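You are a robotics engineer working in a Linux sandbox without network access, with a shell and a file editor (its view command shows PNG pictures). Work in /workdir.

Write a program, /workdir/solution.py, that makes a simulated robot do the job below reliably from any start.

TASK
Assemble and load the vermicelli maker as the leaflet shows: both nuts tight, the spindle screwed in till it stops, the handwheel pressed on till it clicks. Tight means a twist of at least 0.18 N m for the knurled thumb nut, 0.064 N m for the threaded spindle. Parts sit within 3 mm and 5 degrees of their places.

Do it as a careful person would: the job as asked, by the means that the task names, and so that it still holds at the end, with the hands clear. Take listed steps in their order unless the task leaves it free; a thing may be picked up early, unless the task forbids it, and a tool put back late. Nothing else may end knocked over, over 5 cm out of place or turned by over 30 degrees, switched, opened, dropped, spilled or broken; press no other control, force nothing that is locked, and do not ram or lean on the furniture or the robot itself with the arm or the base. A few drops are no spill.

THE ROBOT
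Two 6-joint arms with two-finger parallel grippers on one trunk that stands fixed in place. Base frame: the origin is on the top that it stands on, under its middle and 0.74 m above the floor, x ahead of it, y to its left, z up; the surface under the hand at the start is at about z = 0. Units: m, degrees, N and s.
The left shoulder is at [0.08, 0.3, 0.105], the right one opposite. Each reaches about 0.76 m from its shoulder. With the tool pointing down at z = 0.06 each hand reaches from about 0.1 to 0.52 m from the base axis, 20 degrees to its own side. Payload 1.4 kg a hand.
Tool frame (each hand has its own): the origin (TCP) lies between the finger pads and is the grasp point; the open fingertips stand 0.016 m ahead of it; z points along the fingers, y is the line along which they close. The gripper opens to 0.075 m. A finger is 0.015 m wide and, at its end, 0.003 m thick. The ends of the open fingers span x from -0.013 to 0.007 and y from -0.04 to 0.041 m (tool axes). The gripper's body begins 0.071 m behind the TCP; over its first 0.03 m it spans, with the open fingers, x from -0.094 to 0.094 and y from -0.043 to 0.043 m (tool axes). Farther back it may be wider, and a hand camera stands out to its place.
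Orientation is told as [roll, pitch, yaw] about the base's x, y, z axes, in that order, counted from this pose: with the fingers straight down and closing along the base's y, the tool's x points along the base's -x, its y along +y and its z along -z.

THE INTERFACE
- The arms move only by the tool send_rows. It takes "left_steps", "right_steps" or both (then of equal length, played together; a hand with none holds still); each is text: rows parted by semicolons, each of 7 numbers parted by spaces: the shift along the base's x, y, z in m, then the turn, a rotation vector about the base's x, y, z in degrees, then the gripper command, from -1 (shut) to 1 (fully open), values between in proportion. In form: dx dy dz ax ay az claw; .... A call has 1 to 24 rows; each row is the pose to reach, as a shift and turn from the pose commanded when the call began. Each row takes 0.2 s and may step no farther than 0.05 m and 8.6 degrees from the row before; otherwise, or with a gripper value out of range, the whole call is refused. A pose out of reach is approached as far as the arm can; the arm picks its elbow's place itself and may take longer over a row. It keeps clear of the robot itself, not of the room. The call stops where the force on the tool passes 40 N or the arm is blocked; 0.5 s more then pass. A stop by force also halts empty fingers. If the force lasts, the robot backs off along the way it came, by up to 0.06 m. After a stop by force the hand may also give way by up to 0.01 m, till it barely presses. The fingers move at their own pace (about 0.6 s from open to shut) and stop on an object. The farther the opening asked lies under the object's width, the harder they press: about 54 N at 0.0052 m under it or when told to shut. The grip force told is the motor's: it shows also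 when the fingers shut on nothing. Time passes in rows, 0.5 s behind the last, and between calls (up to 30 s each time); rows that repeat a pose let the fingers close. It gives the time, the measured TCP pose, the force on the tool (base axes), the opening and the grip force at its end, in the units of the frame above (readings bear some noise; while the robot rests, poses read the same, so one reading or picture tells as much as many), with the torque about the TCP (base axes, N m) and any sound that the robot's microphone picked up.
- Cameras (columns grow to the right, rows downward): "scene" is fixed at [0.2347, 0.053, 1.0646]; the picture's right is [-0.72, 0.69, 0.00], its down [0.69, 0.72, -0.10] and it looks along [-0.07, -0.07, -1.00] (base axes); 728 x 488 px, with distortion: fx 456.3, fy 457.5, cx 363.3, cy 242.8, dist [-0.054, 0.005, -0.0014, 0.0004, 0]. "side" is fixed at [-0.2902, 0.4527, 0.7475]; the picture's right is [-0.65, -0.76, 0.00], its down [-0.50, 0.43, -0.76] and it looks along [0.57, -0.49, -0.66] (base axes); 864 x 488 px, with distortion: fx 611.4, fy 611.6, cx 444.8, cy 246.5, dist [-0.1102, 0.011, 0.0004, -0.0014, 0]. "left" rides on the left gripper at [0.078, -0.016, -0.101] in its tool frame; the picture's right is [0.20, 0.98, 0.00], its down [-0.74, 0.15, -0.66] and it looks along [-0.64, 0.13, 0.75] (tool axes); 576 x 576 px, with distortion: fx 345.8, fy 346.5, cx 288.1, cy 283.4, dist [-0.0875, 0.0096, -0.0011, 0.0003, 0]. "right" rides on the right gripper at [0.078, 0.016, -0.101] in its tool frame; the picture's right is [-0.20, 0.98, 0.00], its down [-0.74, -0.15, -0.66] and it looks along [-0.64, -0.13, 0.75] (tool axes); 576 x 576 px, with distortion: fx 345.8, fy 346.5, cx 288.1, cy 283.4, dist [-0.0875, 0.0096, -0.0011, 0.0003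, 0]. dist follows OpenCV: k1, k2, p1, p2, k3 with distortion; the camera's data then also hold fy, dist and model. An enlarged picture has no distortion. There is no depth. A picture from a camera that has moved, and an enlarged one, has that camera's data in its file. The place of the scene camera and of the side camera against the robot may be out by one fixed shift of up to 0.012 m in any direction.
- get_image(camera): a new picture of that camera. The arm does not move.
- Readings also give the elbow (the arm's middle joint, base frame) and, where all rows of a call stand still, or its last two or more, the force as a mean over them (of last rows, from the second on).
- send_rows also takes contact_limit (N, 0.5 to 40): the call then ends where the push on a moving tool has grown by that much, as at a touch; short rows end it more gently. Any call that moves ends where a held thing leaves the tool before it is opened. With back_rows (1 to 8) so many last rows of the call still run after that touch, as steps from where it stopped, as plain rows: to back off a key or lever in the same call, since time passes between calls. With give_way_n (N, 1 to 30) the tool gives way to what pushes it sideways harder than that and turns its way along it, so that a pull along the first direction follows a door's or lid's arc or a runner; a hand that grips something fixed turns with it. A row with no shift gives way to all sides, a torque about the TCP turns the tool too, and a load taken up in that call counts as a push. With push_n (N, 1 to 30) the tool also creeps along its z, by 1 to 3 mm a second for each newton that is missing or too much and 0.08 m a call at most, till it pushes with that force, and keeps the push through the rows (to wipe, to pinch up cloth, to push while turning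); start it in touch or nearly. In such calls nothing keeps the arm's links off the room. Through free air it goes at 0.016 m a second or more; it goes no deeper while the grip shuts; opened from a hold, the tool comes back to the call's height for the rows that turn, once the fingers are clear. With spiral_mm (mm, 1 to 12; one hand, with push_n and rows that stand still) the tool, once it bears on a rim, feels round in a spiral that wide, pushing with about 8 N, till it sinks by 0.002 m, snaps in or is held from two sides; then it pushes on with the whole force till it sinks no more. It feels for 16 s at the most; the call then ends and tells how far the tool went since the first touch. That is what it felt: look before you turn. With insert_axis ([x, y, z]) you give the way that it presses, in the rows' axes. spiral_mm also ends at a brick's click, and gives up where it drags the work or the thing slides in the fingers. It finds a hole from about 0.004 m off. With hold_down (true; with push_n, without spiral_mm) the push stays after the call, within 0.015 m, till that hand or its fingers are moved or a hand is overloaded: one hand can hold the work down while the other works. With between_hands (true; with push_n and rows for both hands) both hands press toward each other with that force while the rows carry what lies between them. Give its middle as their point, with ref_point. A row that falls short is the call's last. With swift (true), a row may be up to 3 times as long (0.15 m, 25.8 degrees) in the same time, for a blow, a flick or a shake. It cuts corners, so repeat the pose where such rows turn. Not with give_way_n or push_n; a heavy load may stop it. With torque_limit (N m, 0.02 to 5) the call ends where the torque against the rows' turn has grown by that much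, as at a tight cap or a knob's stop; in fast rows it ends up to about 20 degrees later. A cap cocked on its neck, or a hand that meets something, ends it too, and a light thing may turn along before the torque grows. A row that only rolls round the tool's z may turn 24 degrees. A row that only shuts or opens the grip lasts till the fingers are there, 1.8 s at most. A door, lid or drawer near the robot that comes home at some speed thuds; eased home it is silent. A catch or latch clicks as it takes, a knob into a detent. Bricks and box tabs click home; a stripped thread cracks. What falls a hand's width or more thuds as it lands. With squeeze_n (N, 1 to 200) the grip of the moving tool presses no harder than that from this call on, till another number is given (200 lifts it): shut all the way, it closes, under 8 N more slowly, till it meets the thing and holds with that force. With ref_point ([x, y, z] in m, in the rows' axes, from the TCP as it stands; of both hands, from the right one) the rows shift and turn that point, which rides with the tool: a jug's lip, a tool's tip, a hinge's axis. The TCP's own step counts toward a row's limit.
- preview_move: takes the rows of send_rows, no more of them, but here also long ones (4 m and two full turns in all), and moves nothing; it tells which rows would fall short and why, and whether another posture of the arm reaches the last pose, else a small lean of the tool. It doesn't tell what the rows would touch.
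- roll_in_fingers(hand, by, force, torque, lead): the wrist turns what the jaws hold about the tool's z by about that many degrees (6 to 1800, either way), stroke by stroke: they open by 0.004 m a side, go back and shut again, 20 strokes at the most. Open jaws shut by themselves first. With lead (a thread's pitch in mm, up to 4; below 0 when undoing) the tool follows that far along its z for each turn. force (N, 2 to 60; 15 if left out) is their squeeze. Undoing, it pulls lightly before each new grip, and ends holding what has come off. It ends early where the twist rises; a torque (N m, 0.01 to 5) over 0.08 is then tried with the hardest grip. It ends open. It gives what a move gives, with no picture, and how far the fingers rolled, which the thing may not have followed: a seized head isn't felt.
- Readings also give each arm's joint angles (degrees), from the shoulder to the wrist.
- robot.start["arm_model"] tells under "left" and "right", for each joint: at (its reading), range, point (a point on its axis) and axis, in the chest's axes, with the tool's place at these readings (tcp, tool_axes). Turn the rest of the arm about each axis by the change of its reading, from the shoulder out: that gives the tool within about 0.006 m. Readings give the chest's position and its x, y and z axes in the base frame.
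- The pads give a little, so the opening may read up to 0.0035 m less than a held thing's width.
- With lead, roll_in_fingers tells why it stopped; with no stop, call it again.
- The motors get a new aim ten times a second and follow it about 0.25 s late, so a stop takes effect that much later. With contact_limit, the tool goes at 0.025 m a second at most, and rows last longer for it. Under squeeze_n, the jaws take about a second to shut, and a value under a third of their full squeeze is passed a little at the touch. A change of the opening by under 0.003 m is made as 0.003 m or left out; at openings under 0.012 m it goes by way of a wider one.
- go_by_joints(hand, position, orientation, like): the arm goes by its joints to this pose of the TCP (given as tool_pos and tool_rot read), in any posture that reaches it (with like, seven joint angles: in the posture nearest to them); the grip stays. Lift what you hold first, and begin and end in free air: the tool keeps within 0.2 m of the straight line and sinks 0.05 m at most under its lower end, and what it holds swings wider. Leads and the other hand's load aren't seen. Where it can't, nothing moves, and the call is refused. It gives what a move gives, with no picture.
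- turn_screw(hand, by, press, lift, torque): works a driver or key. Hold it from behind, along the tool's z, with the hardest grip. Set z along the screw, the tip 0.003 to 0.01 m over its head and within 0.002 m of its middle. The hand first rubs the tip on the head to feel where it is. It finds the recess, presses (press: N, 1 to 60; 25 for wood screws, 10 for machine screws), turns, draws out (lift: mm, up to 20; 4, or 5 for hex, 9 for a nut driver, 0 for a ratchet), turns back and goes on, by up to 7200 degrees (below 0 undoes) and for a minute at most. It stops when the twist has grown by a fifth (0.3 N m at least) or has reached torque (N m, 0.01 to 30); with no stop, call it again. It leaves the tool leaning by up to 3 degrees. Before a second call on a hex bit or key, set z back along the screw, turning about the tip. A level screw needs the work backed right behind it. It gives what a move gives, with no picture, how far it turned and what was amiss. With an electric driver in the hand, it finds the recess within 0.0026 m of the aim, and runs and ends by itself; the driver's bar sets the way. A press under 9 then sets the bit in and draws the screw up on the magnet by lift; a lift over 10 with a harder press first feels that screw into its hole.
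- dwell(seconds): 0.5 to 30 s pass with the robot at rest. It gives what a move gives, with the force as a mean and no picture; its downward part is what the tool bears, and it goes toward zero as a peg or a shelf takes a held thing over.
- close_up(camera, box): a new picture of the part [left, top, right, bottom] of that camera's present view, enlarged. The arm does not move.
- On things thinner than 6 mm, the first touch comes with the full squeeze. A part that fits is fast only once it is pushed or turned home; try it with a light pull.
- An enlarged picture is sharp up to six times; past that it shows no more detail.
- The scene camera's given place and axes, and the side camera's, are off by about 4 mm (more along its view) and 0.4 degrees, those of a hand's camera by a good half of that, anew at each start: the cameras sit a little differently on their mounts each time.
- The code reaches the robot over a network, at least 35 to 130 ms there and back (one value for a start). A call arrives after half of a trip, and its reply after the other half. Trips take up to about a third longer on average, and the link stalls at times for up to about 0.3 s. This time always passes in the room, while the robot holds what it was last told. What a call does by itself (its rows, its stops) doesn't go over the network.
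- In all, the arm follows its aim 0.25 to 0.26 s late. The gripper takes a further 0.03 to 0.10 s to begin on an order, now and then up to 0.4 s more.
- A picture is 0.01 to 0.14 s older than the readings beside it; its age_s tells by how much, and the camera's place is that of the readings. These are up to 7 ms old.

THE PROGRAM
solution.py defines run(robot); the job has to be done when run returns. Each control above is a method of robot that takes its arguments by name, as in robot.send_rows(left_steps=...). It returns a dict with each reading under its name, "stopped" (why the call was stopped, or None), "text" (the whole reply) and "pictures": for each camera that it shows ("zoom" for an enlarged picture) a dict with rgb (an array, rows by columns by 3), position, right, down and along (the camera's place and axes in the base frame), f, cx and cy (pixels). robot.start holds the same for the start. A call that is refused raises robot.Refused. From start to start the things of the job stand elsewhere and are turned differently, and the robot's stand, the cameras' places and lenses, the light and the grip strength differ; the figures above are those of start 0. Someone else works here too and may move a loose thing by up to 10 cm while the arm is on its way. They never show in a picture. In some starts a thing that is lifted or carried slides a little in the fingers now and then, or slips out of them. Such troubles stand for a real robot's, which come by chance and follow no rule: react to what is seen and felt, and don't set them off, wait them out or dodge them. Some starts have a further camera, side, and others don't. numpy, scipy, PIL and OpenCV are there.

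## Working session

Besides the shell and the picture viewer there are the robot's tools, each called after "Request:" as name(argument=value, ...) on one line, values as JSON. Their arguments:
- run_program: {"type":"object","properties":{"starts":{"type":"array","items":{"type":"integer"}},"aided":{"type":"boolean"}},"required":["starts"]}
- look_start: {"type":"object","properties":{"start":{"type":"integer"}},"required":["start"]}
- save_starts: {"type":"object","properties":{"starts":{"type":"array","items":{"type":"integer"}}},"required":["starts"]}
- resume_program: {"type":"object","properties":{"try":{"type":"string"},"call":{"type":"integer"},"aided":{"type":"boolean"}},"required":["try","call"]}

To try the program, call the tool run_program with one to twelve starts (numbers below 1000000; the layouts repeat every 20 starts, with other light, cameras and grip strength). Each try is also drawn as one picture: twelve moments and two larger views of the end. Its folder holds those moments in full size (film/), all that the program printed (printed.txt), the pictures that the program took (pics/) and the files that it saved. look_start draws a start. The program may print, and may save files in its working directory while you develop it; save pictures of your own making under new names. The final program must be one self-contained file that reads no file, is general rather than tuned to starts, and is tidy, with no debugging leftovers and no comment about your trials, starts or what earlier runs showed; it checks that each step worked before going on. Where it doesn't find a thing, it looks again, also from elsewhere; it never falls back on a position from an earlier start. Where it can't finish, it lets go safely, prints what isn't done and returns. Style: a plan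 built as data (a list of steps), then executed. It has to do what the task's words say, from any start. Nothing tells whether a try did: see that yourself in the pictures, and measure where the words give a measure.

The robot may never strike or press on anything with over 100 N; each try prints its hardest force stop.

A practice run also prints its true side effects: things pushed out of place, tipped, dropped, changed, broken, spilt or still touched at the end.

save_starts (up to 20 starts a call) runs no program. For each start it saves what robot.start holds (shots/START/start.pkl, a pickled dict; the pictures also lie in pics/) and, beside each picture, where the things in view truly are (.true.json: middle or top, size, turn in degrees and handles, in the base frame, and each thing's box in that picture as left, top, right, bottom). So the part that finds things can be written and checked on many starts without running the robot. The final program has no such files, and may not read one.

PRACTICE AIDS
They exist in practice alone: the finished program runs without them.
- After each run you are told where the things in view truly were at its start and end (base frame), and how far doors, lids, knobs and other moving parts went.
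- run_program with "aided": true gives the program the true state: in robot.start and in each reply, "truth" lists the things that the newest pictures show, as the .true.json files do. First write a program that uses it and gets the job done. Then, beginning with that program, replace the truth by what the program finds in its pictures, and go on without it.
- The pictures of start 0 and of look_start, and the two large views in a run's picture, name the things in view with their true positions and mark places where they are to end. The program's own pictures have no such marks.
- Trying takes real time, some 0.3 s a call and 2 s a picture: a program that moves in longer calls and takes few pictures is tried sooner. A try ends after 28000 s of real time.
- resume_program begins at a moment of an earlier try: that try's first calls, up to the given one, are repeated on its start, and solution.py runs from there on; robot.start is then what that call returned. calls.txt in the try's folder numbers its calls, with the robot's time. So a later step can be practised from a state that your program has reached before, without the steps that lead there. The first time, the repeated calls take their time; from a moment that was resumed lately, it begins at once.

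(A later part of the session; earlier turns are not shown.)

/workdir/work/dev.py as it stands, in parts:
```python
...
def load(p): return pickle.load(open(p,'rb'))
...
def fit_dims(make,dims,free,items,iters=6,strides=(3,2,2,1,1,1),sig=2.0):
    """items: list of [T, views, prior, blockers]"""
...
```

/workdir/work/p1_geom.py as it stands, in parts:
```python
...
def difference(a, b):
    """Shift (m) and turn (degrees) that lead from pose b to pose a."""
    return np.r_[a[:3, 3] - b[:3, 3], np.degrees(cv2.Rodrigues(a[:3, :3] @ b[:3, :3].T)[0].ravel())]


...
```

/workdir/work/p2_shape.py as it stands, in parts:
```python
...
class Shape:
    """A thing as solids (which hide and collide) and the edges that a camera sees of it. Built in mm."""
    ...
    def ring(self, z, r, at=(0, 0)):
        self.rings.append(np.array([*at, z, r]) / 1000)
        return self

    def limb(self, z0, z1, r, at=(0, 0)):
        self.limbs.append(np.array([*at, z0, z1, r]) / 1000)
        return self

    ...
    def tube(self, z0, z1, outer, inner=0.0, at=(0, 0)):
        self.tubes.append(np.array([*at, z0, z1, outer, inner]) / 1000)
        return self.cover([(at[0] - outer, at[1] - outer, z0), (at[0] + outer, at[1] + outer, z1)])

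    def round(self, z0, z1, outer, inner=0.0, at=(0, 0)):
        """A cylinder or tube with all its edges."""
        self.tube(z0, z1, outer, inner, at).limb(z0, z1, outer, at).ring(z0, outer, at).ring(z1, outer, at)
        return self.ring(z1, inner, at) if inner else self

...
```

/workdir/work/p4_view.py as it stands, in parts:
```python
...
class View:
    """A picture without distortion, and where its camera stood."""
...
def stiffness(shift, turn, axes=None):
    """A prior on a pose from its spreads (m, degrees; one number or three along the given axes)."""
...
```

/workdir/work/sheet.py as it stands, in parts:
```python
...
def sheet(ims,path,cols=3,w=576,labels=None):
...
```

```bash
cd /workdir/work; cat dbg.py main1.py m_a.py m_b.py m_c.py mock.py dev.py sheet.py; ls ../runs ../start0/pics; head -60 all.txt
```

```text
# ================================================================ development only
import pickle, time, os, sys
np.set_printoptions(precision=4, suppress=True, linewidth=200)
DBG = dict(calls=0, fits=0)
def mm(v): return np.round(np.asarray(v) * 1e3, 1)
def dd(a, b): return np.round(difference(a, b) * [1e3, 1e3, 1e3, 1, 1, 1], 1)
def log(*a): print(f"[{DBG['calls']}]", *a, flush=True)
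class Counting:
    def __init__(s, robot): s._r = robot; s.start = robot.start; s.Refused = robot.Refused
    def __getattr__(s, name):
        f = getattr(s._r, name)
        def call(**k):
            DBG['calls'] += 1; r = f(**k); DBG['truth'] = r.get('truth', DBG.get('truth'))
            if name == 'send_rows':
                extra = [l for l in r['text'].split('\n') if l and not l.startswith(('clock', 'left_', 'right_', 'chest', 'left joints', 'right joints'))]
                if extra: log('  robot:', ' | '.join(extra)[:400])
            return r
        return call
def keep(tag, shape, T, views, blockers=(), **more):
    os.makedirs('fits', exist_ok=True); DBG['fits'] += 1
    for k, v in enumerate(views):
        im = v.rgb.copy()
        for u, w in Outline(shape, T, v, blockers, spacing=6).pixels: cv2.circle(im, (int(u * 16), int(w * 16)), 12, (255, 0, 255), -1, cv2.LINE_AA, 4)
        cv2.imwrite(f"fits/{DBG['calls']:04d}_{DBG['fits']:03d}_{tag}_{k}.jpg", im[:, :, ::-1])
    pickle.dump(dict(tag=tag, T=T, views=[dict(rgb=cv2.imencode('.png', v.rgb)[1], T=v.T, f=v.f, centre=v.centre) for v in views], blockers=list(blockers), shape=shape, **more), open(f"fits/{DBG['calls']:04d}_{DBG['fits']:03d}_{tag}.pkl", 'wb'))
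def save(cell, name):
    pickle.dump(dict(stand=cell.stand, mounted={k:(t.name,t.T) for k,t in cell.mounted.items()}, loose={k:(t.name,t.T) for k,t in cell.loose.items()},
        fixed={k:(t.name,t.T,t.shape.__dict__) for k,t in cell.fixed.items()}, scene=cell.scene.T, calls=DBG['calls'],
        arms=[dict(values=a.errors.values, mount=a.mount, aim=a.aim, opening=a.opening, held=a.held, load=a.load and a.load.name, seen=a.eye.stand) for a in cell.arms], start=DBG['start']), open(name+'.pkl','wb'))
def restore(robot, path):
    D=pickle.load(open(path,'rb')); now=robot.start; robot.start=DBG['start']=D['start']; cell=Cell(robot); DBG['calls']=D['calls']
    mk=lambda n,T: Thing(n,SHAPES[n.split()[-1]],T)
    cell.stand=D['stand']; cell.mounted={k:mk(*v) for k,v in D['mounted'].items()}; cell.loose={k:mk(*v) for k,v in D['loose'].items()}; cell.scene.T=D['scene']
    for k,(n,T,d) in D['fixed'].items(): s=Shape(); s.__dict__.update(d); cell.fixed[k]=Thing(n,s,T)
    for a,d in zip(cell.arms,D['arms']):
        a.errors=Errors(a.chain,d['values']); a.mount,a.aim,a.opening,a.held,a.eye.stand=d['mount'],d['aim'],d['opening'],d['held'],d['seen']; a.load=d['load'] and mk(d['load'],np.eye(4))
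    cell.note(robot.dwell(seconds=.5))
    return cell
def quiet(f):
    def run(robot):
        sys.stdout=open('log.txt','w')
        try: f(robot)
        except Exception:
            import traceback; traceback.print_exc(file=sys.stdout); print(traceback.format_exc()[-300:],file=sys.__stdout__)
        finally: sys.stdout.flush(); sys.stdout=sys.__stdout__
    return run
@quiet
def run(robot):
    robot=Counting(robot); DBG['start']=robot.start; cell=Cell(robot)
    for a in cell.arms: log(a.side,'mount',mm(a.mount[:3,3]))
    raise_arms(cell); survey(cell)
    for a in cell.arms:
        cell.calibrate(a); log(a.side,a.errors.values.round(1)); cell.park(a)
    for step in PLAN[:5]:
        save(cell,'before_'+step.part.replace(' ','_')); log('STEP',step.part)
        w=Worker(cell,step); w.pick(); w.bring(); w.lay()
    save(cell,'end'); log('end')
def lay(self):
    arm, step = self.arm, self.step
    self.lower(step.mouth + 0.001)
    t=arm.reading['clock']; T0=arm.T; a=arm.aim
    ok=arm.run([arm.aim]*4, push_n=8 if self.kind!='dough' else 3, spiral_mm=3, insert_axis=[0,0,-1]) if self.kind!='dough' else self.lower(self.lowest(arm.held) - 0.001)
    log('spiral',ok,round(arm.reading['clock']-t,1),dd(arm.T,T0),arm.reading[arm.side+'_ft_force'])
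    self.sight(); arm.aim=arm.q
    T0=arm.T; self.let_go(); log('retreated',dd(arm.T,arm.errors.true(arm.aim)))
    self.part.T[2, 3] = step.place[2]
    self.part.T = self.sight().T
    self.cell.mounted[step.part] = self.part
    arm.settle(arm.errors.true(arm.aim),.002); log('settled',dd(arm.T,arm.errors.true(arm.aim)))
@quiet
def run(robot):
    robot=Counting(robot); cell=restore(robot,'/workdir/runs/010_start6/before_die.pkl')
    for step in PLAN[:5]:
        save(cell,'before_'+step.part.replace(' ','_')); log('STEP',step.part)
        w=Worker(cell,step); w.pick(); w.bring(); lay(w)
    save(cell,'end'); log('end')
@quiet
def run(robot):
    robot=Counting(robot); cell=restore(robot,'/workdir/runs/010_start6/before_die.pkl'); out=[]; K=np.array([80,80,80,10,10,10.])
    arm=cell.arms[0]; arm.grip(0.0,squeeze_n=200)
    for p,yaw,lean in (([.385,.13,.008],-30,25),([.385,.13,.008],30,30),([.26,.19,.008],-60,5)):
        R=leaning(yaw,lean); T=pose(np.array(p)-R@[0,0,.016],R); q=arm.reach(T); log(arm.clearance(q,cell.obstacles(arm)))
        arm.travel(arm.reach(shifted(T,.03*UP))); arm.settle(shifted(T,.008*UP),.0005)
        for F in ((0,0,-3),(0,0,-6),(0,0,-12),(3,0,-12),(0,3,-12),(-3,0,-12),(0,-3,-12),(0,0,-20),(0,0,-6)):
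            J=arm.chain.jacobian(q)[1].copy(); J[:3]*=180/np.pi; tip=R@[0,0,.016]
            c=q+np.degrees(J.T@np.r_[F,np.cross(tip,F)]/K); way=list(np.linspace(arm.aim,c,6)[1:])
            arm.run(arm.trembling(way+[c]*10,1.5,.5)+[c]*2); r=arm.reading
            w=np.r_[r['left_ft_force'],r['left_moment']]; out.append((arm.q,c,w)); log(F,w,dd(arm.T,T))
        arm.glide(shifted(T,.03*UP))
    X=np.array([np.radians(q-c) for q,c,w in out]); Y=[]
    for q,c,w in out: J=arm.chain.jacobian(q)[1].copy(); J[:3]*=180/np.pi; Y.append(J.T@w)
    Y=np.array(Y)
    for j in range(6): k=np.polyfit(X[:,j],Y[:,j],1); log(j,k,np.std(Y[:,j]-np.polyval(k,X[:,j])).round(2),np.std(Y[:,j]).round(2))
"""Kinematic stand-in for smoke tests: python3 mock.py START (uses ../solution.py)."""
import sys,pickle,json,glob,os,time,numpy as np
def main(start):
    os.makedirs('/tmp/mock',exist_ok=True); os.chdir('/tmp/mock')
    G={'__name__':'__main__'}; exec(compile(open('/workdir/solution.py').read(),'solution.py','exec'),G)
    globals().update({k:G[k] for k in 'pose rot rotvec turned shifted Rotation TOOL_DOWN Fit difference UP'.split()})
    st=pickle.load(open(f'/workdir/shots/{start}/start.pkl','rb')); things={}
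    for f in glob.glob(f'/workdir/shots/{start}/pics/*.true.json'):
        for t in json.load(open(f))['things']: things[t['name'],tuple(t['centre'])]=t
    things=list(things.values())
    class R:
        class Refused(Exception): pass
        def __init__(s):
            s.start=st; s.r={k:v for k,v in st.items() if k!='pictures'}; s.t=0
            s.T={h:pose(st[h+'_tool_pos'],Rotation.from_euler('xyz',st[h+'_tool_rot'],degrees=True).as_matrix()@TOOL_DOWN) for h in('left','right')}
            s.ch={h:G['Chain'](st,h) for h in s.T}
        def send_rows(s,**k):
            for h in s.T:
                if h+'_steps' not in k: continue
                rows=np.array([r.split() for r in k[h+'_steps'].split(';')],float); assert len(rows)<=24 and abs(rows[:,6]).max()<=1.00001
                T0=P=s.T[h]
                for r in rows:
                    T=turned(shifted(T0,r[:3]),r[3:6]); d=difference(T,P); P=T; s.t+=.2
                    assert np.linalg.norm(d[:3])<=.05 and np.linalg.norm(d[3:])<=8.6,d
                s.T[h]=T; s.r[h+'_tool_pos']=list(T[:3,3]); s.r[h+'_tool_rot']=list(Rotation.from_matrix(T[:3,:3]@TOOL_DOWN).as_euler('xyz',degrees=True))
                q=s.ch[h].solve(T)[0]; s.r[h+'_joint angles']=[q[0],q[1],0,*q[2:]]
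                w=sys._getframe(); width=0
                while w:
                    if type(w.f_locals.get('self')).__name__=='Worker': width=w.f_locals['self'].grip.width
                    w=w.f_back
                s.r[h+'_finger_gap']=max((rows[-1,6]+1)/2*.075,width)
            s.t+=.5; return dict(s.r,text='',stopped=None,clock=s.t)
        def dwell(s,**k): return dict(s.r,text='',stopped=None)
        def get_image(s,camera): return dict(pictures={camera:dict(st['pictures'][camera],dist=None)},truth=things)
        def close_up(s,camera,box): return dict(pictures={'zoom':dict(st['pictures'][camera],dist=None)},truth=things)
    G['fit']=lambda shape,guess,*a,**k: Fit(guess,.9,100,np.eye(6))
    G['keep']=lambda *a,**k: None
    def identify(kind,view,point,blockers):
        t=min(things,key=lambda t:np.linalg.norm(np.array(t['centre'])-point)+(not t['name'].endswith(kind))); sh=G['SHAPES'][kind]
        b=min((b for b in things if b['name'] in('barrel board','spindle board')),key=lambda b:np.linalg.norm(np.array(b['centre'])-point)); o=(point-b['centre'])[:2]/[.13,.1125]
        out=np.array([np.sign(o[0]),0,0]) if abs(o[0])>abs(o[1]) else np.array([0,np.sign(o[1]),0])
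        Rm=rot([0,0,t['yaw']-90]) if kind=='crossbar' else rot([0,0,t['yaw']])@rot([0,90,0]) if t['tilt']>80 else rot(np.cross(UP,out)*t['tilt'])
        return Fit(pose(point-Rm@((sh.low+sh.high)/2),Rm),.9,100,None)
    G['identify']=identify
    r=R(); t=time.time(); G['run'](r); print('sim time',round(r.t),'cpu',round(time.time()-t))
if __name__=='__main__': main(int(sys.argv[1]))
import glob,pickle,json,sys
for f in sorted(glob.glob('/workdir/work/p[0-9]_*.py')):
    exec(compile(open(f).read(),f,'exec'))
from sheet import sheet
np.set_printoptions(precision=4,suppress=True,linewidth=170)
def load(p): return pickle.load(open(p,'rb'))
def draw(view,items,blockers=(),img=None):
    im=view.rgb.copy() if img is None else img
    for k,(sh,T) in enumerate(items):
        o=Outline(sh,T,view,blockers,spacing=5)
        for u,v in o.pixels: cv2.circle(im,(int(u*16),int(v*16)),12,[(255,0,255),(0,255,255),(255,0,0),(0,255,0)][k%4],-1,cv2.LINE_AA,4)
    return im
def fit_dims(make,dims,free,items,iters=6,strides=(3,2,2,1,1,1),sig=2.0):
    """items: list of [T, views, prior, blockers]"""
    dims=dict(dims); d0=dict(dims)
    for it,stride in enumerate(strides):
        n=len(free); A=np.eye(n)/sig**2; b=-np.array([dims[k]-d0[k] for k in free])/sig**2
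        sh=make(**dims); sc=[]
        for item in items:
            T,views,prior,bl=item
            F=fit(sh,T,views,prior,bl,coarse=stride); item[0]=T=F.T; sc.append(round(F.score,2))
            Js=[];offs=[];cl=[]
            for v in views:
                o=Outline(sh,T,v,bl)
                if not len(o.pixels): continue
                off,c=o.match(4,float(stride))
                eye=apply(inv(T),v.eye); st=max(7*np.linalg.norm(eye)/v.f,0.0008)
                P0=sh.edges(eye,st)[0]; cols=[]
                for k in free:
                    for e in (1e-4,-1e-4):
                        P1=make(**{**dims,k:dims[k]+e}).edges(eye,st)[0]
                        if len(P1)==len(P0): break
                    dP=((P1-P0)/e)[o.index]@T[:3,:3].T
                    cols.append(np.sum(dP*o.jacobian[:,:3],1))
                Js.append(np.c_[np.array(cols).T,o.jacobian]); offs.append(off); cl.append(c)
            J=np.vstack(Js); off=np.hstack(offs); w=np.hstack(cl)/(1+(off/(2.5*stride))**2)**2/4
            Hh=J.T@(w[:,None]*J); g=J.T@(w*off); Hp=np.linalg.inv(Hh[n:,n:]+prior)
            A+=Hh[:n,:n]-Hh[:n,n:]@Hp@Hh[n:,:n]; b+=g[:n]-Hh[:n,n:]@Hp@g[n:]
        s=np.linalg.solve(A,b)
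        for k,x in zip(free,s): dims[k]+=x
    sd=np.sqrt(np.diag(np.linalg.inv(A)))
    print({k:f'{dims[k]:.2f}+-{e:.2f}' for k,e in zip(free,sd)},sc)
    return dims
import cv2,numpy as np
def sheet(ims,path,cols=3,w=576,labels=None):
    out=[]
    for k,i in enumerate(ims):
        i=np.ascontiguousarray(i[:,:,::-1]); h=int(i.shape[0]*w/i.shape[1]); i=cv2.resize(i,(w,h),interpolation=cv2.INTER_AREA)
        if labels: cv2.putText(i,str(labels[k]),(5,20),0,.6,(0,0,255),2)
        out.append(i)
    H=max(i.shape[0] for i in out)
    out=[np.pad(i,((0,H-i.shape[0]),(0,0),(0,0))) for i in out]
    while len(out)%cols: out.append(np.zeros_like(out[0]))
    cv2.imwrite(path,np.vstack([np.hstack(out[k:k+cols]) for k in range(0,len(out),cols)]))
../runs:
002_start0
003_start0
004_start6
005_start13
005_start2
005_start6
006_start13
007_start13
008_start0
009_start6
010_start6
011_start6
012_start6
013_start6

../start0/pics:
000_left.json
000_left.png
000_right.json
000_right.png
000_scene.json
000_scene.png
000_side.json
000_side.png
== start 0 [0.2347, 0.053, 1.0646] [-0.2902, 0.4527, 0.7475]
   barrel board [0.275, 0.115, 0.004] [0.225, 0.26, 0.008] -90.0 0
   brass noodle die [0.139, 0.166, 0.016] [0.057, 0.057, 0.018] 49.0 15
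   knurled thumb nut [0.176, -0.351, 0.016] [0.028, 0.028, 0.016] -153.0 0
   knurled thumb nut [0.379, -0.375, 0.016] [0.028, 0.028, 0.016] 40.0 0
   pink napkin [0.333, 0.348, 0.019] None None None
   press barrel [0.401, 0.183, 0.042] [0.05, 0.05, 0.068] 113.0 0
   press crossbar [0.373, -0.268, 0.022] [0.15, 0.028, 0.016] 59.0 6
   press handwheel [0.26, -0.267, 0.021] [0.084, 0.084, 0.026] -90.0 0
   press piston [0.385, 0.047, 0.02] [0.043, 0.043, 0.023] 135.0 0
   roll of rice dough [0.308, 0.203, 0.037] [0.042, 0.042, 0.058] 88.0 0
   spindle board [0.275, -0.325, 0.019] [0.225, 0.26, 0.038] -90.0 0
   threaded spindle [0.27, -0.4, 0.055] [0.026, 0.026, 0.094] -90.0 0
   vermicelli maker leaflet [0.538, -0.105, 0.133] [0.42, 0.193, 0.265] -90.0 0
   vermicelli maker stand [0.21, -0.105, 0.082] [0.17, 0.12, 0.163] -90.0 0
   yellow t-shirt [0.341, -0.567, 0.032] None None None
== start 1 [0.0345, -0.0215, 1.0471] [1.3842, -0.1999, 1.3936]
   barrel board [0.325, 0.165, 0.004] [0.225, 0.26, 0.008] -90.0 0
   brass noodle die [0.378, 0.289, 0.015] [0.057, 0.057, 0.018] 175.0 12
   knurled thumb nut [0.2, -0.177, 0.016] [0.028, 0.028, 0.016] -38.0 0
   knurled thumb nut [0.462, -0.177, 0.012] [0.028, 0.028, 0.016] 146.0 52
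   lower tier board [0.525, 0.365, -0.191] [0.225, 0.26, 0.008] -90.0 0
   pink napkin [0.383, 0.398, 0.019] None None None
   press barrel [0.262, 0.125, 0.042] [0.05, 0.05, 0.068] -164.0 0
   press crossbar [0.427, -0.376, 0.016] [0.15, 0.028, 0.016] -178.0 0
   press handwheel [0.324, -0.218, 0.021] [0.084, 0.084, 0.026] 46.0 0
   press piston [0.33, 0.095, 0.02] [0.043, 0.043, 0.023] -175.0 0
   roll of rice dough [0.519, 0.248, 0.021] [0.042, 0.042, 0.058] 83.0 90
   spindle board [0.325, -0.275, 0.019] [0.225, 0.26, 0.038] -90.0 0
   threaded spindle [0.32, -0.35, 0.055] [0.026, 0.026, 0.094] -90.0 0
   vermicelli maker leaflet [0.588, -0.055, 0.133] [0.42, 0.193, 0.265] -90.0 0
   vermicelli maker stand [0.26, -0.055, 0.082] [0.17, 0.12, 0.163] -90.0 0
   yellow t-shirt [0.391, -0.517, 0.032] None None None
== start 2 [0.074, 0.2055, 1.0308] [-0.2698, -0.7681, 1.0737]
   barrel board [0.375, 0.115, 0.004] [0.225, 0.26, 0.008] -90.0 0
   brass noodle die [0.28, 0.064, 0.017] [0.057, 0.057, 0.018] -122.0 0
   knurled thumb nut [0.272, -0.232, 0.016] [0.028, 0.028, 0.016] -9.0 0
   knurled thumb nut [0.284, -0.447, 0.009] [0.028, 0.028, 0.016] 25.0 10
   pink napkin [0.433, 0.349, 0.02] None None None
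   press barrel [0.262, 0.239, 0.039] [0.05, 0.05, 0.068] 67.0 14
   press crossbar [0.465, -0.325, 0.024] [0.15, 0.028, 0.016] -90.0 0
   press handwheel [0.36, -0.267, 0.021] [0.084, 0.084, 0.026] -90.0 0
   press piston [0.354, 0.157, 0.02] [0.043, 0.043, 0.023] 12.0 0
   roll of rice dough [0.518, 0.301, 0.021] [0.042, 0.042, 0.058] -6.0 89
   spindle board [0.375, -0.325, 0.019] [0.225, 0.26, 0.038] -90.0 0
   threaded spindle [0.37, -0.4, 0.055] [0.026, 0.026, 0.094] -90.0 0
   vermicelli maker leaflet [0.628, -0.048, 0.133] [0.42, 0.193, 0.265] -88.0 0
   vermicelli maker stand [0.31, -0.105, 0.082] [0.17, 0.12, 0.163] -90.0 0
   yellow t-shirt [0.441, -0.567, 0.032] None None None
== start 3 [0.2606, 0.0986, 1.0215] [-0.0041, -0.4441, 0.8705]
   barrel board [0.375, 0.163, 0.004] [0.225, 0.26, 0.008] -91.0 0
   brass noodle die [0.344, 0.108, 0.017] [0.057, 0.057, 0.018] -27.0 0
   knurled thumb nut [0.316, -0.372, 0.016] [0.028, 0.028, 0.016] 153.0 0
   knurled thumb nut [0.422, -0.317, 0.016] [0.028, 0.028, 0.016] -98.0 0
   pink napkin [0.433, 0.398, 0.019] None None None
   press barrel [0.225, 0.245, 0.038] [0.05, 0.05, 0.068] 2.0 12
   press crossbar [0.465, -0.275, 0.024] [0.15, 0.028, 0.016] -90.0 0
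   press handwheel [0.382, -0.232, 0.021] [0.084, 0.084, 0.026] 116.0 0
   press piston [0.494, 0.036, 0.016] [0.043, 0.043, 0.023] -50.0 15
   roll of rice dough [0.48, 0.273, 0.037] [0.042, 0.042, 0.058] -100.0 0
```

View /workdir/start0/pics/000_scene.png

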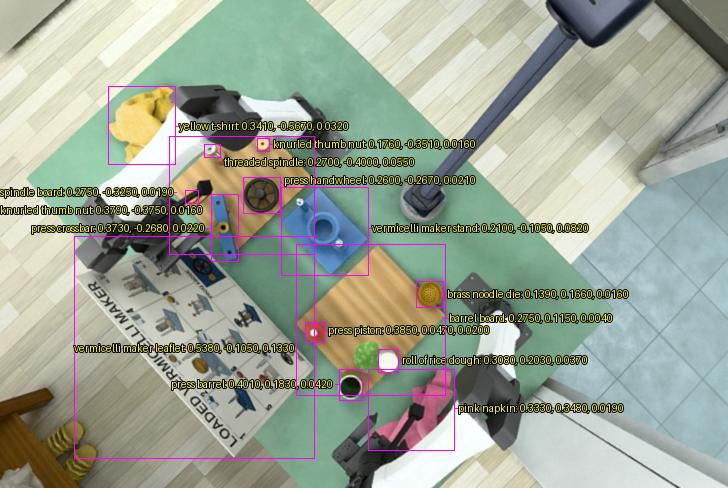

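View /workdir/start0/pics/000_side.png

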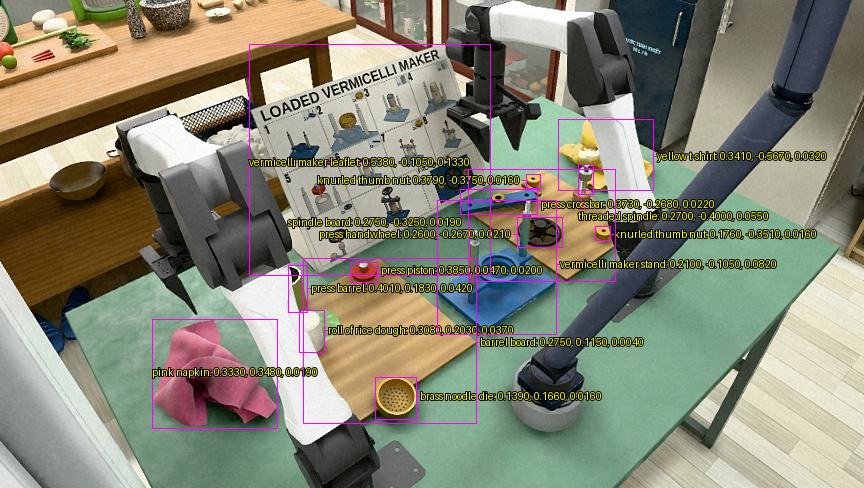

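```bash
cd /workdir/runs; cat 012_start6/log.txt | cut -c1-220; ls 012_start6 012_start6/fits | head -120
```

```text
[45] STEP die
[45]   hold left 0 -0.027 16.1 9.3
[45]   hold left 0 0.027 16.4 9.4
[45]   hold left 5 -0.027 16.4 9.2
[45]   hold left 5 0.027 16.5 10.3
[45]   hold left 10 -0.027 16.4 9.4
[45]   hold left 10 0.027 16.5 10.3
[48]   see die 0.87 266 [-0.7  0.4 -0.5 -0.1 -0.3 -0. ] z 7.6 tilt 0.2
[50]   see die 0.84 259 [ 0.2 -0.3 -0.2 -0.  -0.  -0. ] z 7.3 tilt 0.3
[52]   at grip [ 0.6 -1.   2.6 -0.5 -0.3  0.2]
[54]   gap 3.4 51.4 [ 0.2 -1.3  2.2 -0.4 -0.2  0.1]
[56]   load die 0.87 205 [-0.5  0.8  1.8  0.5  0.6 -0. ] gap 3.4
[61]   wide right 0.69 389 [ 0.7  1.4 -0.1  0.3 -0.4  0.4]
[62]   near right 0.79 282 [-1.2 -1.1  1.  -0.1  0.1 -0.2]
[63]   wide left 0.77 285 [-1.9 -0.1  0.3 -0.   0.4 -0.4]
[64]   near left 0.77 184 [ 0.4  0.2  0.2 -0.  -0.   0.1]
[64]   part 0.78 432 [-0.2  0.2  0.3  0.   0.6  0. ] at [1.4 2.3 5.6] tilt 1.5
[68]   near right 0.82 265 [-0.1 -0.3  0.2 -0.   0.  -0.3]
[69]   near left 0.76 183 [ 0.2 -0.  -0.  -0.  -0.   0.1]
[69]   part 0.81 433 [-0.   0.  -0.1  0.1 -0.1 -0. ] at [-0.7 -0.1  5. ] tilt 0.3
[70]   lowered [ 1.1  0.1  0.8 -0.  -0.1  0.3] [-0.6, -0.5, -1.1]
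[71]   robot: the left tool went since the first touch: [0.0001, -0.0003, -0.0001]
[71] spiral True 17.8 [-0.7  0.1 -9.2 -0.8 -0.5 -0.1] [-1.9, 3.8, 6.9]
[72]   near right 0.81 229 [ 0.1 -0.3  0.1 -0.   0.  -0.1]
[73]   near left 0.79 199 [ 0.1  0.2 -1.2  0.1 -0.   0.1]
[73]   part 0.82 430 [-0.7  0.2  0.7  0.1  1.7 -0. ] at [ 0.  -0.2 -5.4] tilt 1.4
[75] retreated [  4.1  -5.6 -16.4  -0.6  -0.3  -0. ]
[76]   near right 0.47 478 [-0.1 -0.1  0.2 -0.   0.  -0. ]
[77]   near left 0.45 450 [ 0.3  0.   0.6 -0.1 -0.  -0. ]
[77]   part 0.81 457 [-0.3  0.8 -0.   0.7 -1.1  0. ] at [-0.3  0.6 -6. ] tilt 0.1
[80] settled [-0.   0.1 -0.6  0.1  0.  -0.1]
[80] STEP barrel
[80]   hold left 10 0.0 17.8 17.6
[80]   hold left 15 0.0 17.8 18.2
[80]   hold left 20 0.0 17.5 18.2
[80]   hold left 25 0.0 17.1 18.0
[84]   see barrel 0.82 270 [-0.1  2.   0.3  0.5  0.2  0. ] z 8.3 tilt 0.6
[86]   see barrel 0.82 326 [-0.6 -0.1 -0.   0.1  0.1  0. ] z 8.3 tilt 0.7
[88]   at grip [ 0.  -1.   1.5 -0.1 -0.   0.1]
[90]   gap 49.4 51.3 [ 0.1 -0.7  1.5 -0.1 -0.   0.2]
[92]   load barrel 0.85 298 [ 0.3  0.1  1.4  0.1 -0.1 -0. ] gap 49.4
[98]   wide right 0.73 448 [-0.5  0.2  0.9  0.3 -0.1 -0. ]
[99]   near right 0.84 375 [-0.  -0.1  0.2 -0.  -0.1  0. ]
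[100]   wide left 0.79 306 [-0.4 -0.1  0.6  0.1 -0.2 -0.1]
[101]   near left 0.75 363 [ 0.2 -0.1 -0.1 -0.   0.   0.1]
[101]   part 0.88 348 [-0.1  0.2  0.2  0.  -0.  -0. ] at [-0.3  3.1 10. ] tilt 0.6
[105]   near right 0.82 344 [-0.1 -0.   0.1 -0.  -0.  -0. ]
[106]   near left 0.79 358 [ 1.2  0.2  0.3 -0.1 -0.   0.2]
[106]   part 0.87 369 [ 0.   0.1  0.1 -0.  -0.  -0. ] at [-1.  -0.2  4.3] tilt 0.2
[108]   near right 0.81 349 [ 0.  -0.1 -0.   0.   0.  -0. ]
[109]   near left 0.79 359 [ 0.1  0.1  0.1  0.  -0.   0. ]
[109]   part 0.87 367 [-0. -0. -0. -0.  0.  0.] at [-0.4 -0.1  4.6] tilt 0.2
[110]   lowered [ 0.1 -0.4 -0.1  0.  -0.2  0. ] [1.0, -2.1, 0.0]
[111]   robot: the left tool went since the first touch: [-0.0003, -0.0001, -0.0005]
[111] spiral True 18.5 [ -0.7   1.9 -16.5  -5.7  -2.1   0.3] [0.0, -1.4, 7.6]
[112]   near right 0.8 288 [ 0.  -0.2  0.1 -0.   0.  -0. ]
[113]   near left 0.76 359 [-0.   1.1 -1.4  0.2 -0.   0. ]
[113]   part 0.8 367 [-1.6  5.7 -0.2  5.4  1.5  0.1] at [  0.3   0.1 -13.7] tilt 0.9
[115] retreated [ -6.2  13.7 -28.9   5.3   2.3  -0.1]
[116]   near right 0.64 415 [ 0.  0. -0. -0.  0.  0.]
[117]   near left 0.51 549 [ 0.5 -1.   0.7 -0.   0.1 -0.1]
[117]   part 0.84 438 [-0.1  0.1  0.1  0.5  0.7  0. ] at [  0.2   0.2 -13.9] tilt 0.0
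[120] settled [ 0.   0.2 -0.2  0.   0.  -0. ]
[120] STEP dough
[120]   hold left 20 0.0 18.3 9.7
[120]   hold left 30 0.0 18.2 9.7
[120]   hold left 40 0.0 17.3 9.7
[124]   see dough 0.68 260 [2.5 0.5 7.1 0.4 0.4 0. ] z 5.7 tilt 0.6
[126]   see dough 0.66 312 [-0.6 -0.5  0.5 -0.  -0.2 -0. ] z 6.2 tilt 0.6
[128]   at grip [ 0.7  0.   2.8 -0.1 -0.4 -0.1]
[130]   gap 36.5 4.7 [ 0.7  0.3  1.4 -0.1 -0.1 -0. ]
Traceback (most recent call last):
  File "solution.py", line 1364, in run
    try: f(robot)
         ~^^^^^^^
  File "solution.py", line 1386, in run
    w=Worker(cell,step); w.pick(); w.bring(); lay(w)
                         ~~~~~~^^
  File "solution.py", line 1188, in pick
    raise Trouble(f"the fingers missed the {self.kind}")
<run_path>.Trouble: the fingers missed the dough
012_start6:
before_barrel.pkl
before_die.pkl
before_dough.pkl
calls.txt
film
film.png
fits
log.txt
pics
printed.txt
solution.py

012_start6/fits:
0048_001_seedie.pkl
0048_001_seedie_0.jpg
0050_002_seedie.pkl
0050_002_seedie_0.jpg
0056_003_loaddie.pkl
0056_003_loaddie_0.jpg
0061_004_wideright.pkl
0061_004_wideright_0.jpg
0062_005_nearright.pkl
0062_005_nearright_0.jpg
0063_006_wideleft.pkl
0063_006_wideleft_0.jpg
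0064_007_nearleft.pkl
0064_007_nearleft_0.jpg
0064_008_partdie.pkl
0064_008_partdie_0.jpg
0064_008_partdie_1.jpg
0068_009_nearright.pkl
0068_009_nearright_0.jpg
0069_010_nearleft.pkl
0069_010_nearleft_0.jpg
0069_011_partdie.pkl
0069_011_partdie_0.jpg
0069_011_partdie_1.jpg
0072_012_nearright.pkl
0072_012_nearright_0.jpg
0073_013_nearleft.pkl
0073_013_nearleft_0.jpg
0073_014_partdie.pkl
0073_014_partdie_0.jpg
0073_014_partdie_1.jpg
0076_015_nearright.pkl
0076_015_nearright_0.jpg
0077_016_nearleft.pkl
0077_016_nearleft_0.jpg
0077_017_partdie.pkl
0077_017_partdie_0.jpg
0077_017_partdie_1.jpg
0084_018_seebarrel.pkl
0084_018_seebarrel_0.jpg
0086_019_seebarrel.pkl
0086_019_seebarrel_0.jpg
0092_020_loadbarrel.pkl
0092_020_loadbarrel_0.jpg
0098_021_wideright.pkl
0098_021_wideright_0.jpg
0099_022_nearright.pkl
0099_022_nearright_0.jpg
0100_023_wideleft.pkl
0100_023_wideleft_0.jpg
0101_024_nearleft.pkl
0101_024_nearleft_0.jpg
0101_025_partbarrel.pkl
0101_025_partbarrel_0.jpg
0101_025_partbarrel_1.jpg
0105_026_nearright.pkl
0105_026_nearright_0.jpg
0106_027_nearleft.pkl
0106_027_nearleft_0.jpg
0106_028_partbarrel.pkl
0106_028_partbarrel_0.jpg
0106_028_partbarrel_1.jpg
0108_029_nearright.pkl
0108_029_nearright_0.jpg
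0109_030_nearleft.pkl
0109_030_nearleft_0.jpg
0109_031_partbarrel.pkl
0109_031_partbarrel_0.jpg
0109_031_partbarrel_1.jpg
0112_032_nearright.pkl
0112_032_nearright_0.jpg
0113_033_nearleft.pkl
0113_033_nearleft_0.jpg
0113_034_partbarrel.pkl
0113_034_partbarrel_0.jpg
0113_034_partbarrel_1.jpg
0116_035_nearright.pkl
0116_035_nearright_0.jpg
0117_036_nearleft.pkl
0117_036_nearleft_0.jpg
0117_037_partbarrel.pkl
0117_037_partbarrel_0.jpg
0117_037_partbarrel_1.jpg
0124_038_seedough.pkl
0124_038_seedough_0.jpg
0126_039_seedough.pkl
0126_039_seedough_0.jpg
```

```bash
cd /workdir/work; python3 - <<'E'
from dev import *
ims=[]
for f in sorted(glob.glob('../runs/012_start6/fits/*dough*.pkl')):
    import re
    class U(pickle.Unpickler):
        def find_class(s,m,n):
            if n in globals() and m.startswith('<run'): return globals()[n]
            return super().find_class(m,n)
    D=U(open(f,'rb')).load()
    ims.append(cv2.imdecode(D['views'][0]['rgb'],1)); ims.append(cv2.imread(f[:-4]+'_0.jpg')[:,:,::-1])
sheet(ims,'a.png',cols=2,w=576)
E
grep -A16 "start 6 " all.txt
```

```text
== start 6 [0.425, 0.0876, 0.9985] [-0.3093, 0.4826, 0.629]
   barrel board [0.275, 0.165, 0.004] [0.225, 0.26, 0.008] -90.0 0
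   brass noodle die [0.2, 0.122, 0.017] [0.057, 0.057, 0.018] 10.0 0
   knurled thumb nut [0.176, -0.295, 0.016] [0.028, 0.028, 0.016] -74.0 0
   knurled thumb nut [0.231, -0.398, 0.009] [0.028, 0.028, 0.016] 3.0 9
   pink napkin [0.333, 0.398, 0.019] None None None
   press barrel [0.184, 0.263, 0.042] [0.05, 0.05, 0.068] 37.0 0
   press crossbar [0.379, -0.255, 0.024] [0.15, 0.028, 0.016] 94.0 0
   press handwheel [0.287, -0.214, 0.021] [0.084, 0.084, 0.026] 4.0 0
   press piston [0.327, 0.156, 0.02] [0.043, 0.043, 0.023] -119.0 0
   roll of rice dough [0.308, 0.266, 0.037] [0.042, 0.042, 0.058] 167.0 0
   spindle board [0.275, -0.275, 0.019] [0.225, 0.26, 0.038] -90.0 0
   threaded spindle [0.27, -0.35, 0.055] [0.026, 0.026, 0.094] -90.0 0
   vermicelli maker leaflet [0.521, -0.126, 0.133] [0.42, 0.193, 0.265] -89.0 0
   vermicelli maker stand [0.21, -0.055, 0.082] [0.17, 0.12, 0.163] -90.0 0
   yellow t-shirt [0.341, -0.517, 0.032] None None None
== start 7 [0.2111, -0.0073, 1.0986] [-0.3635, -0.8975, 1.4265]
```

View /workdir/work/a.png

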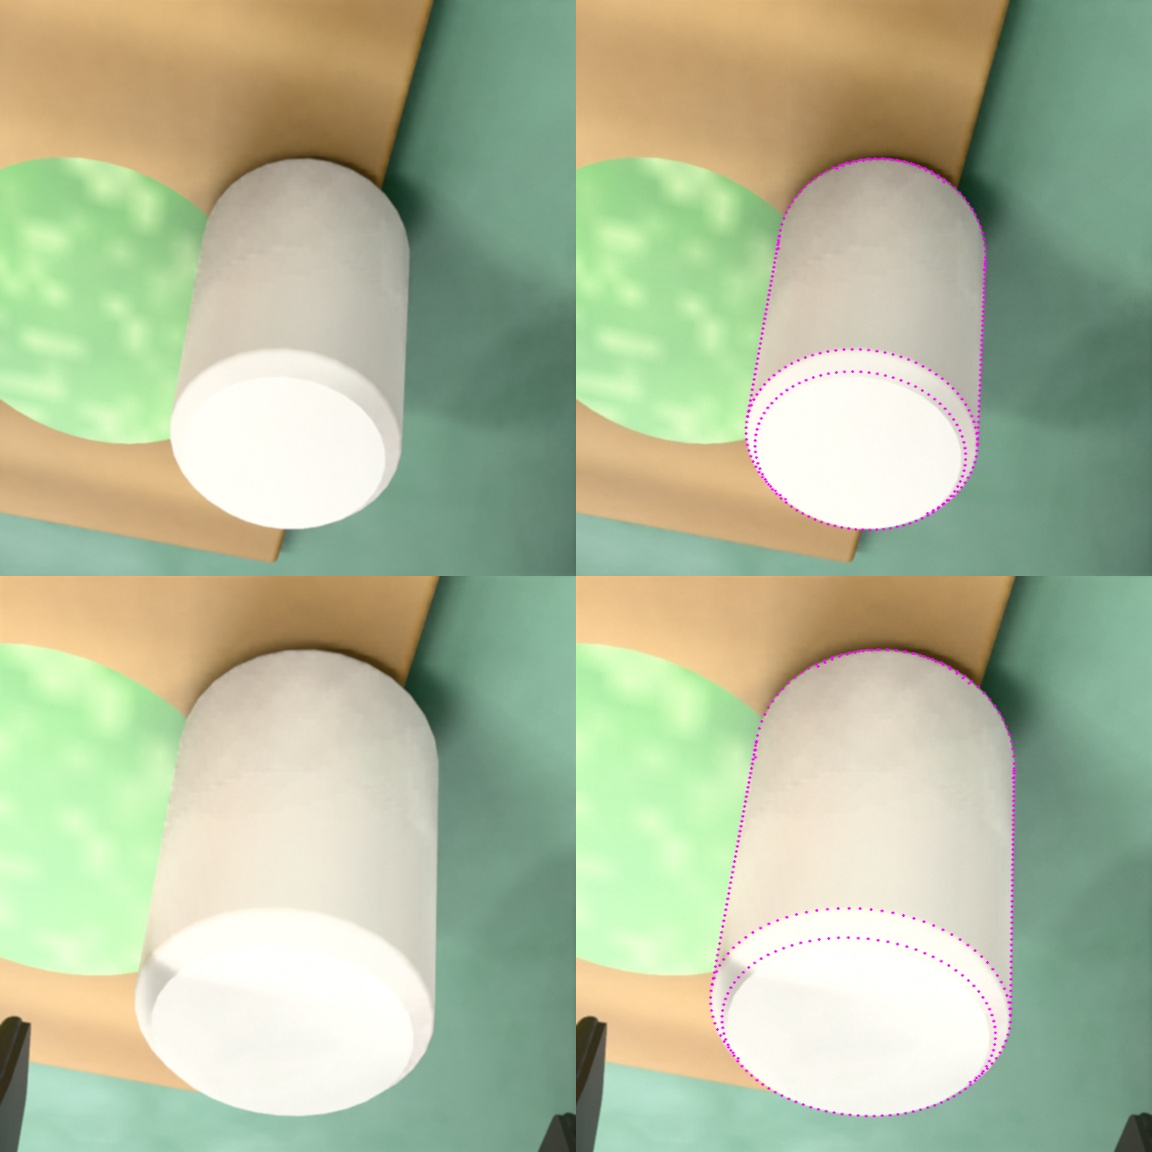

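```bash
cd /workdir/work; cat >> dev.py <<'E'
class U(pickle.Unpickler):
    def find_class(s,m,n):
        if n in globals() and (m.startswith('<run') or m=='__main__'): return globals()[n]
        return super().find_class(m,n)
def load(p): return U(open(p,'rb')).load()
def views_of(D):
    out=[]
    for v in D['views']:
        T=v['T']; out.append(View(dict(rgb=cv2.imdecode(v['rgb'],1),f=v['f'],cx=v['centre'][0],cy=v['centre'][1]),T))
    return out
def mm(v): return np.round(np.asarray(v) * 1e3, 1)
def dd(a, b): return np.round(difference(a, b) * [1e3, 1e3, 1e3, 1, 1, 1], 1)
def show(pattern,path='a.png',cols=3,w=450,last=12):
    fs=sorted(glob.glob(pattern))[-last:]
    sheet([cv2.imread(f)[:,:,::-1] for f in fs],path,cols,w,[f.split('/')[-1][:-4] for f in fs])
E
python3 - <<'E'
from dev import *
items=[]
for f in sorted(glob.glob('../runs/012_start6/fits/*dough*.pkl')):
    D=load(f); T=D['T'].copy(); T[2,3]=.008; items.append([T,views_of(D),stiffness((.005,.005,.0005),.5),()])
def make(r,rt,c,h,cb,rb): return Shape().tube(cb,h-c,r).tube(0,h,min(rt,rb)).limb(cb,h-c,r).ring(h,rt).ring(0,rb).ring(h-c,r).ring(cb,r)
fit_dims(make,dict(r=21,rt=18,c=3,h=58,cb=3,rb=18),['rt','c','cb','h'],items)
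print([mm(i[0][:3,3]) for i in items])
E
```

```text
{'rt': '18.13+-0.05', 'c': '3.22+-0.08', 'cb': '2.22+-0.44', 'h': '57.83+-0.37'} [0.78, 0.72]
[array([309.8, 269.2,   6.8]), array([309.2, 268.7,   7.2])]
```

```bash
cd /workdir/runs; tail -60 011_start6/log.txt | cut -c1-200 | grep -v "near\|hold"; cat 013_start6/log.txt | cut -c1-200; tail -5 013_start6/calls.txt | cut -c1-200
```

```text
[46] 0.0038442572277907813
[51] (0, 0, -3) [-2.7   0.4   4.2  -0.03 -0.01 -0.01] [-1.2  0.4  3.2  0.1  0.1  0. ]
[52] (0, 0, -6) [ 0.1   0.    8.2   0.01  0.05 -0.03] [-1.6  0.1  2.9  0.1  0.1 -0.1]
[53] (0, 0, -12) [-0.2   0.8  12.2  -0.03 -0.01 -0.01] [-2.5  0.5  2.   0.3  0.2  0.1]
[54] (3, 0, -12) [-2.9   0.   12.2   0.01  0.06  0.02] [-0.7  2.   2.1  0.4  0.   0.3]
[55] (0, 3, -12) [ 0.   -1.8  13.2  -0.05 -0.02 -0.03] [-1.9  3.3  1.6  0.7  0.4  0.2]
[56] (-3, 0, -12) [ 1.8   0.   13.8  -0.04 -0.07 -0.04] [-4.6  0.3  1.3  0.2  0.7  0.1]
[57] (0, -3, -12) [-2.    3.9  13.4   0.02  0.02  0.  ] [-2.4 -1.2  2.1 -0.3  0.3 -0.1]
[58] (0, 0, -20) [-1.1  -0.2  20.7  -0.02 -0.04 -0.01] [-4.1  1.8  0.5  0.5  0.7  0. ]
[59] (0, 0, -6) [-0.8   1.    7.1   0.01  0.05  0.01] [-1.4  0.2  2.6  0.   0.1  0.3]
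[60] 0.0034643984671233943
[63] (0, 0, -3) [ 0.7   0.    5.1   0.02  0.05 -0.02] [-1.  -0.4  4.   0.2  0.1 -0.2]
[64] (0, 0, -6) [-1.5   1.2   6.7  -0.03 -0.01  0.  ] [-1.4 -0.5  3.5  0.   0.  -0.1]
[65] (0, 0, -12) [ 0.1   0.7  13.7   0.02  0.   -0.06] [-2.  -0.4  2.6  0.1  0.4 -0. ]
[66] (3, 0, -12) [-2.8   0.6  12.3   0.03  0.    0.01] [-0.9  0.1  2.9  0.1 -0.  -0. ]
[67] (0, 3, -12) [-0.1  -2.9  13.9   0.    0.03 -0.01] [-2.1  1.9  2.6  0.6  0.3  0.1]
[68] (-3, 0, -12) [ 0.4   0.   13.8  -0.04 -0.11  0.02] [-4.1 -0.4  2.   0.3  0.6 -0.4]
[69] (0, -3, -12) [-2.2   4.8  13.2   0.02 -0.04 -0.03] [-2.5 -2.5  2.5 -0.4  0.4 -0.4]
[70] (0, 0, -20) [-1.1   0.6  20.4   0.02 -0.07 -0.02] [-3.4 -0.4  1.7  0.1  0.7 -0.1]
[71] (0, 0, -6) [-1.9  -0.1   8.3  -0.02  0.04 -0.01] [-1.  -0.5  3.7  0.1 -0.   0.1]
[72] 0.005544440854087078
[77] (0, 0, -3) [-0.8   0.2   3.7  -0.01  0.01  0.03] [ 0.7 -1.4  1.8 -0.3 -0.3  0.1]
[78] (0, 0, -6) [-1.1   1.3   4.9   0.02  0.    0.03] [ 0.6 -1.6  1.6 -0.2 -0.2  0.1]
[79] (0, 0, -12) [ 0.5  -1.   12.6   0.04  0.04  0.  ] [ 0.4 -1.6  1.3 -0.2 -0.1  0.2]
[80] (3, 0, -12) [-3.7   0.8  11.9   0.03  0.08  0.03] [ 1.9 -0.7  1.1  0.  -0.4  0.1]
[81] (0, 3, -12) [-1.7  -3.9  12.1   0.02 -0.05  0.03] [ 0.9  0.5  1.1  0.4 -0.3  0. ]
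[82] (-3, 0, -12) [ 2.3  -1.7  12.8   0.09 -0.03  0.  ] [-0.9 -1.   1.   0.1  0.3 -0.1]
[83] (0, -3, -12) [-1.7   2.1  11.6   0.14  0.   -0.02] [ 0.5 -2.6  1.1 -0.3 -0.1 -0.1]
[84] (0, 0, -20) [-1.   -0.6  18.9   0.03  0.02  0.01] [ 0.5 -0.8  0.9  0.1 -0.1  0.1]
[85] (0, 0, -6) [-0.9   0.8   6.4   0.03 -0.04 -0.03] [ 1.  -1.   1.6 -0.1 -0.2  0.1]
[86] 0 [82.5036 -0.1657] 0.2 0.43
[86] 1 [77.5182  0.086 ] 0.25 1.61
[86] 2 [83.9944  0.6462] 0.37 1.43
[86] 3 [10.8326  0.1308] 0.2 0.59
[86] 4 [ 9.5335 -0.0365] 0.11 0.33
[86] 5 [12.1188 -0.0341] 0.05 0.09
82 201.9 s send_rows
83 206.0 s send_rows
84 210.2 s send_rows
85 214.4 s send_rows
86 215.8 s send_rows
```

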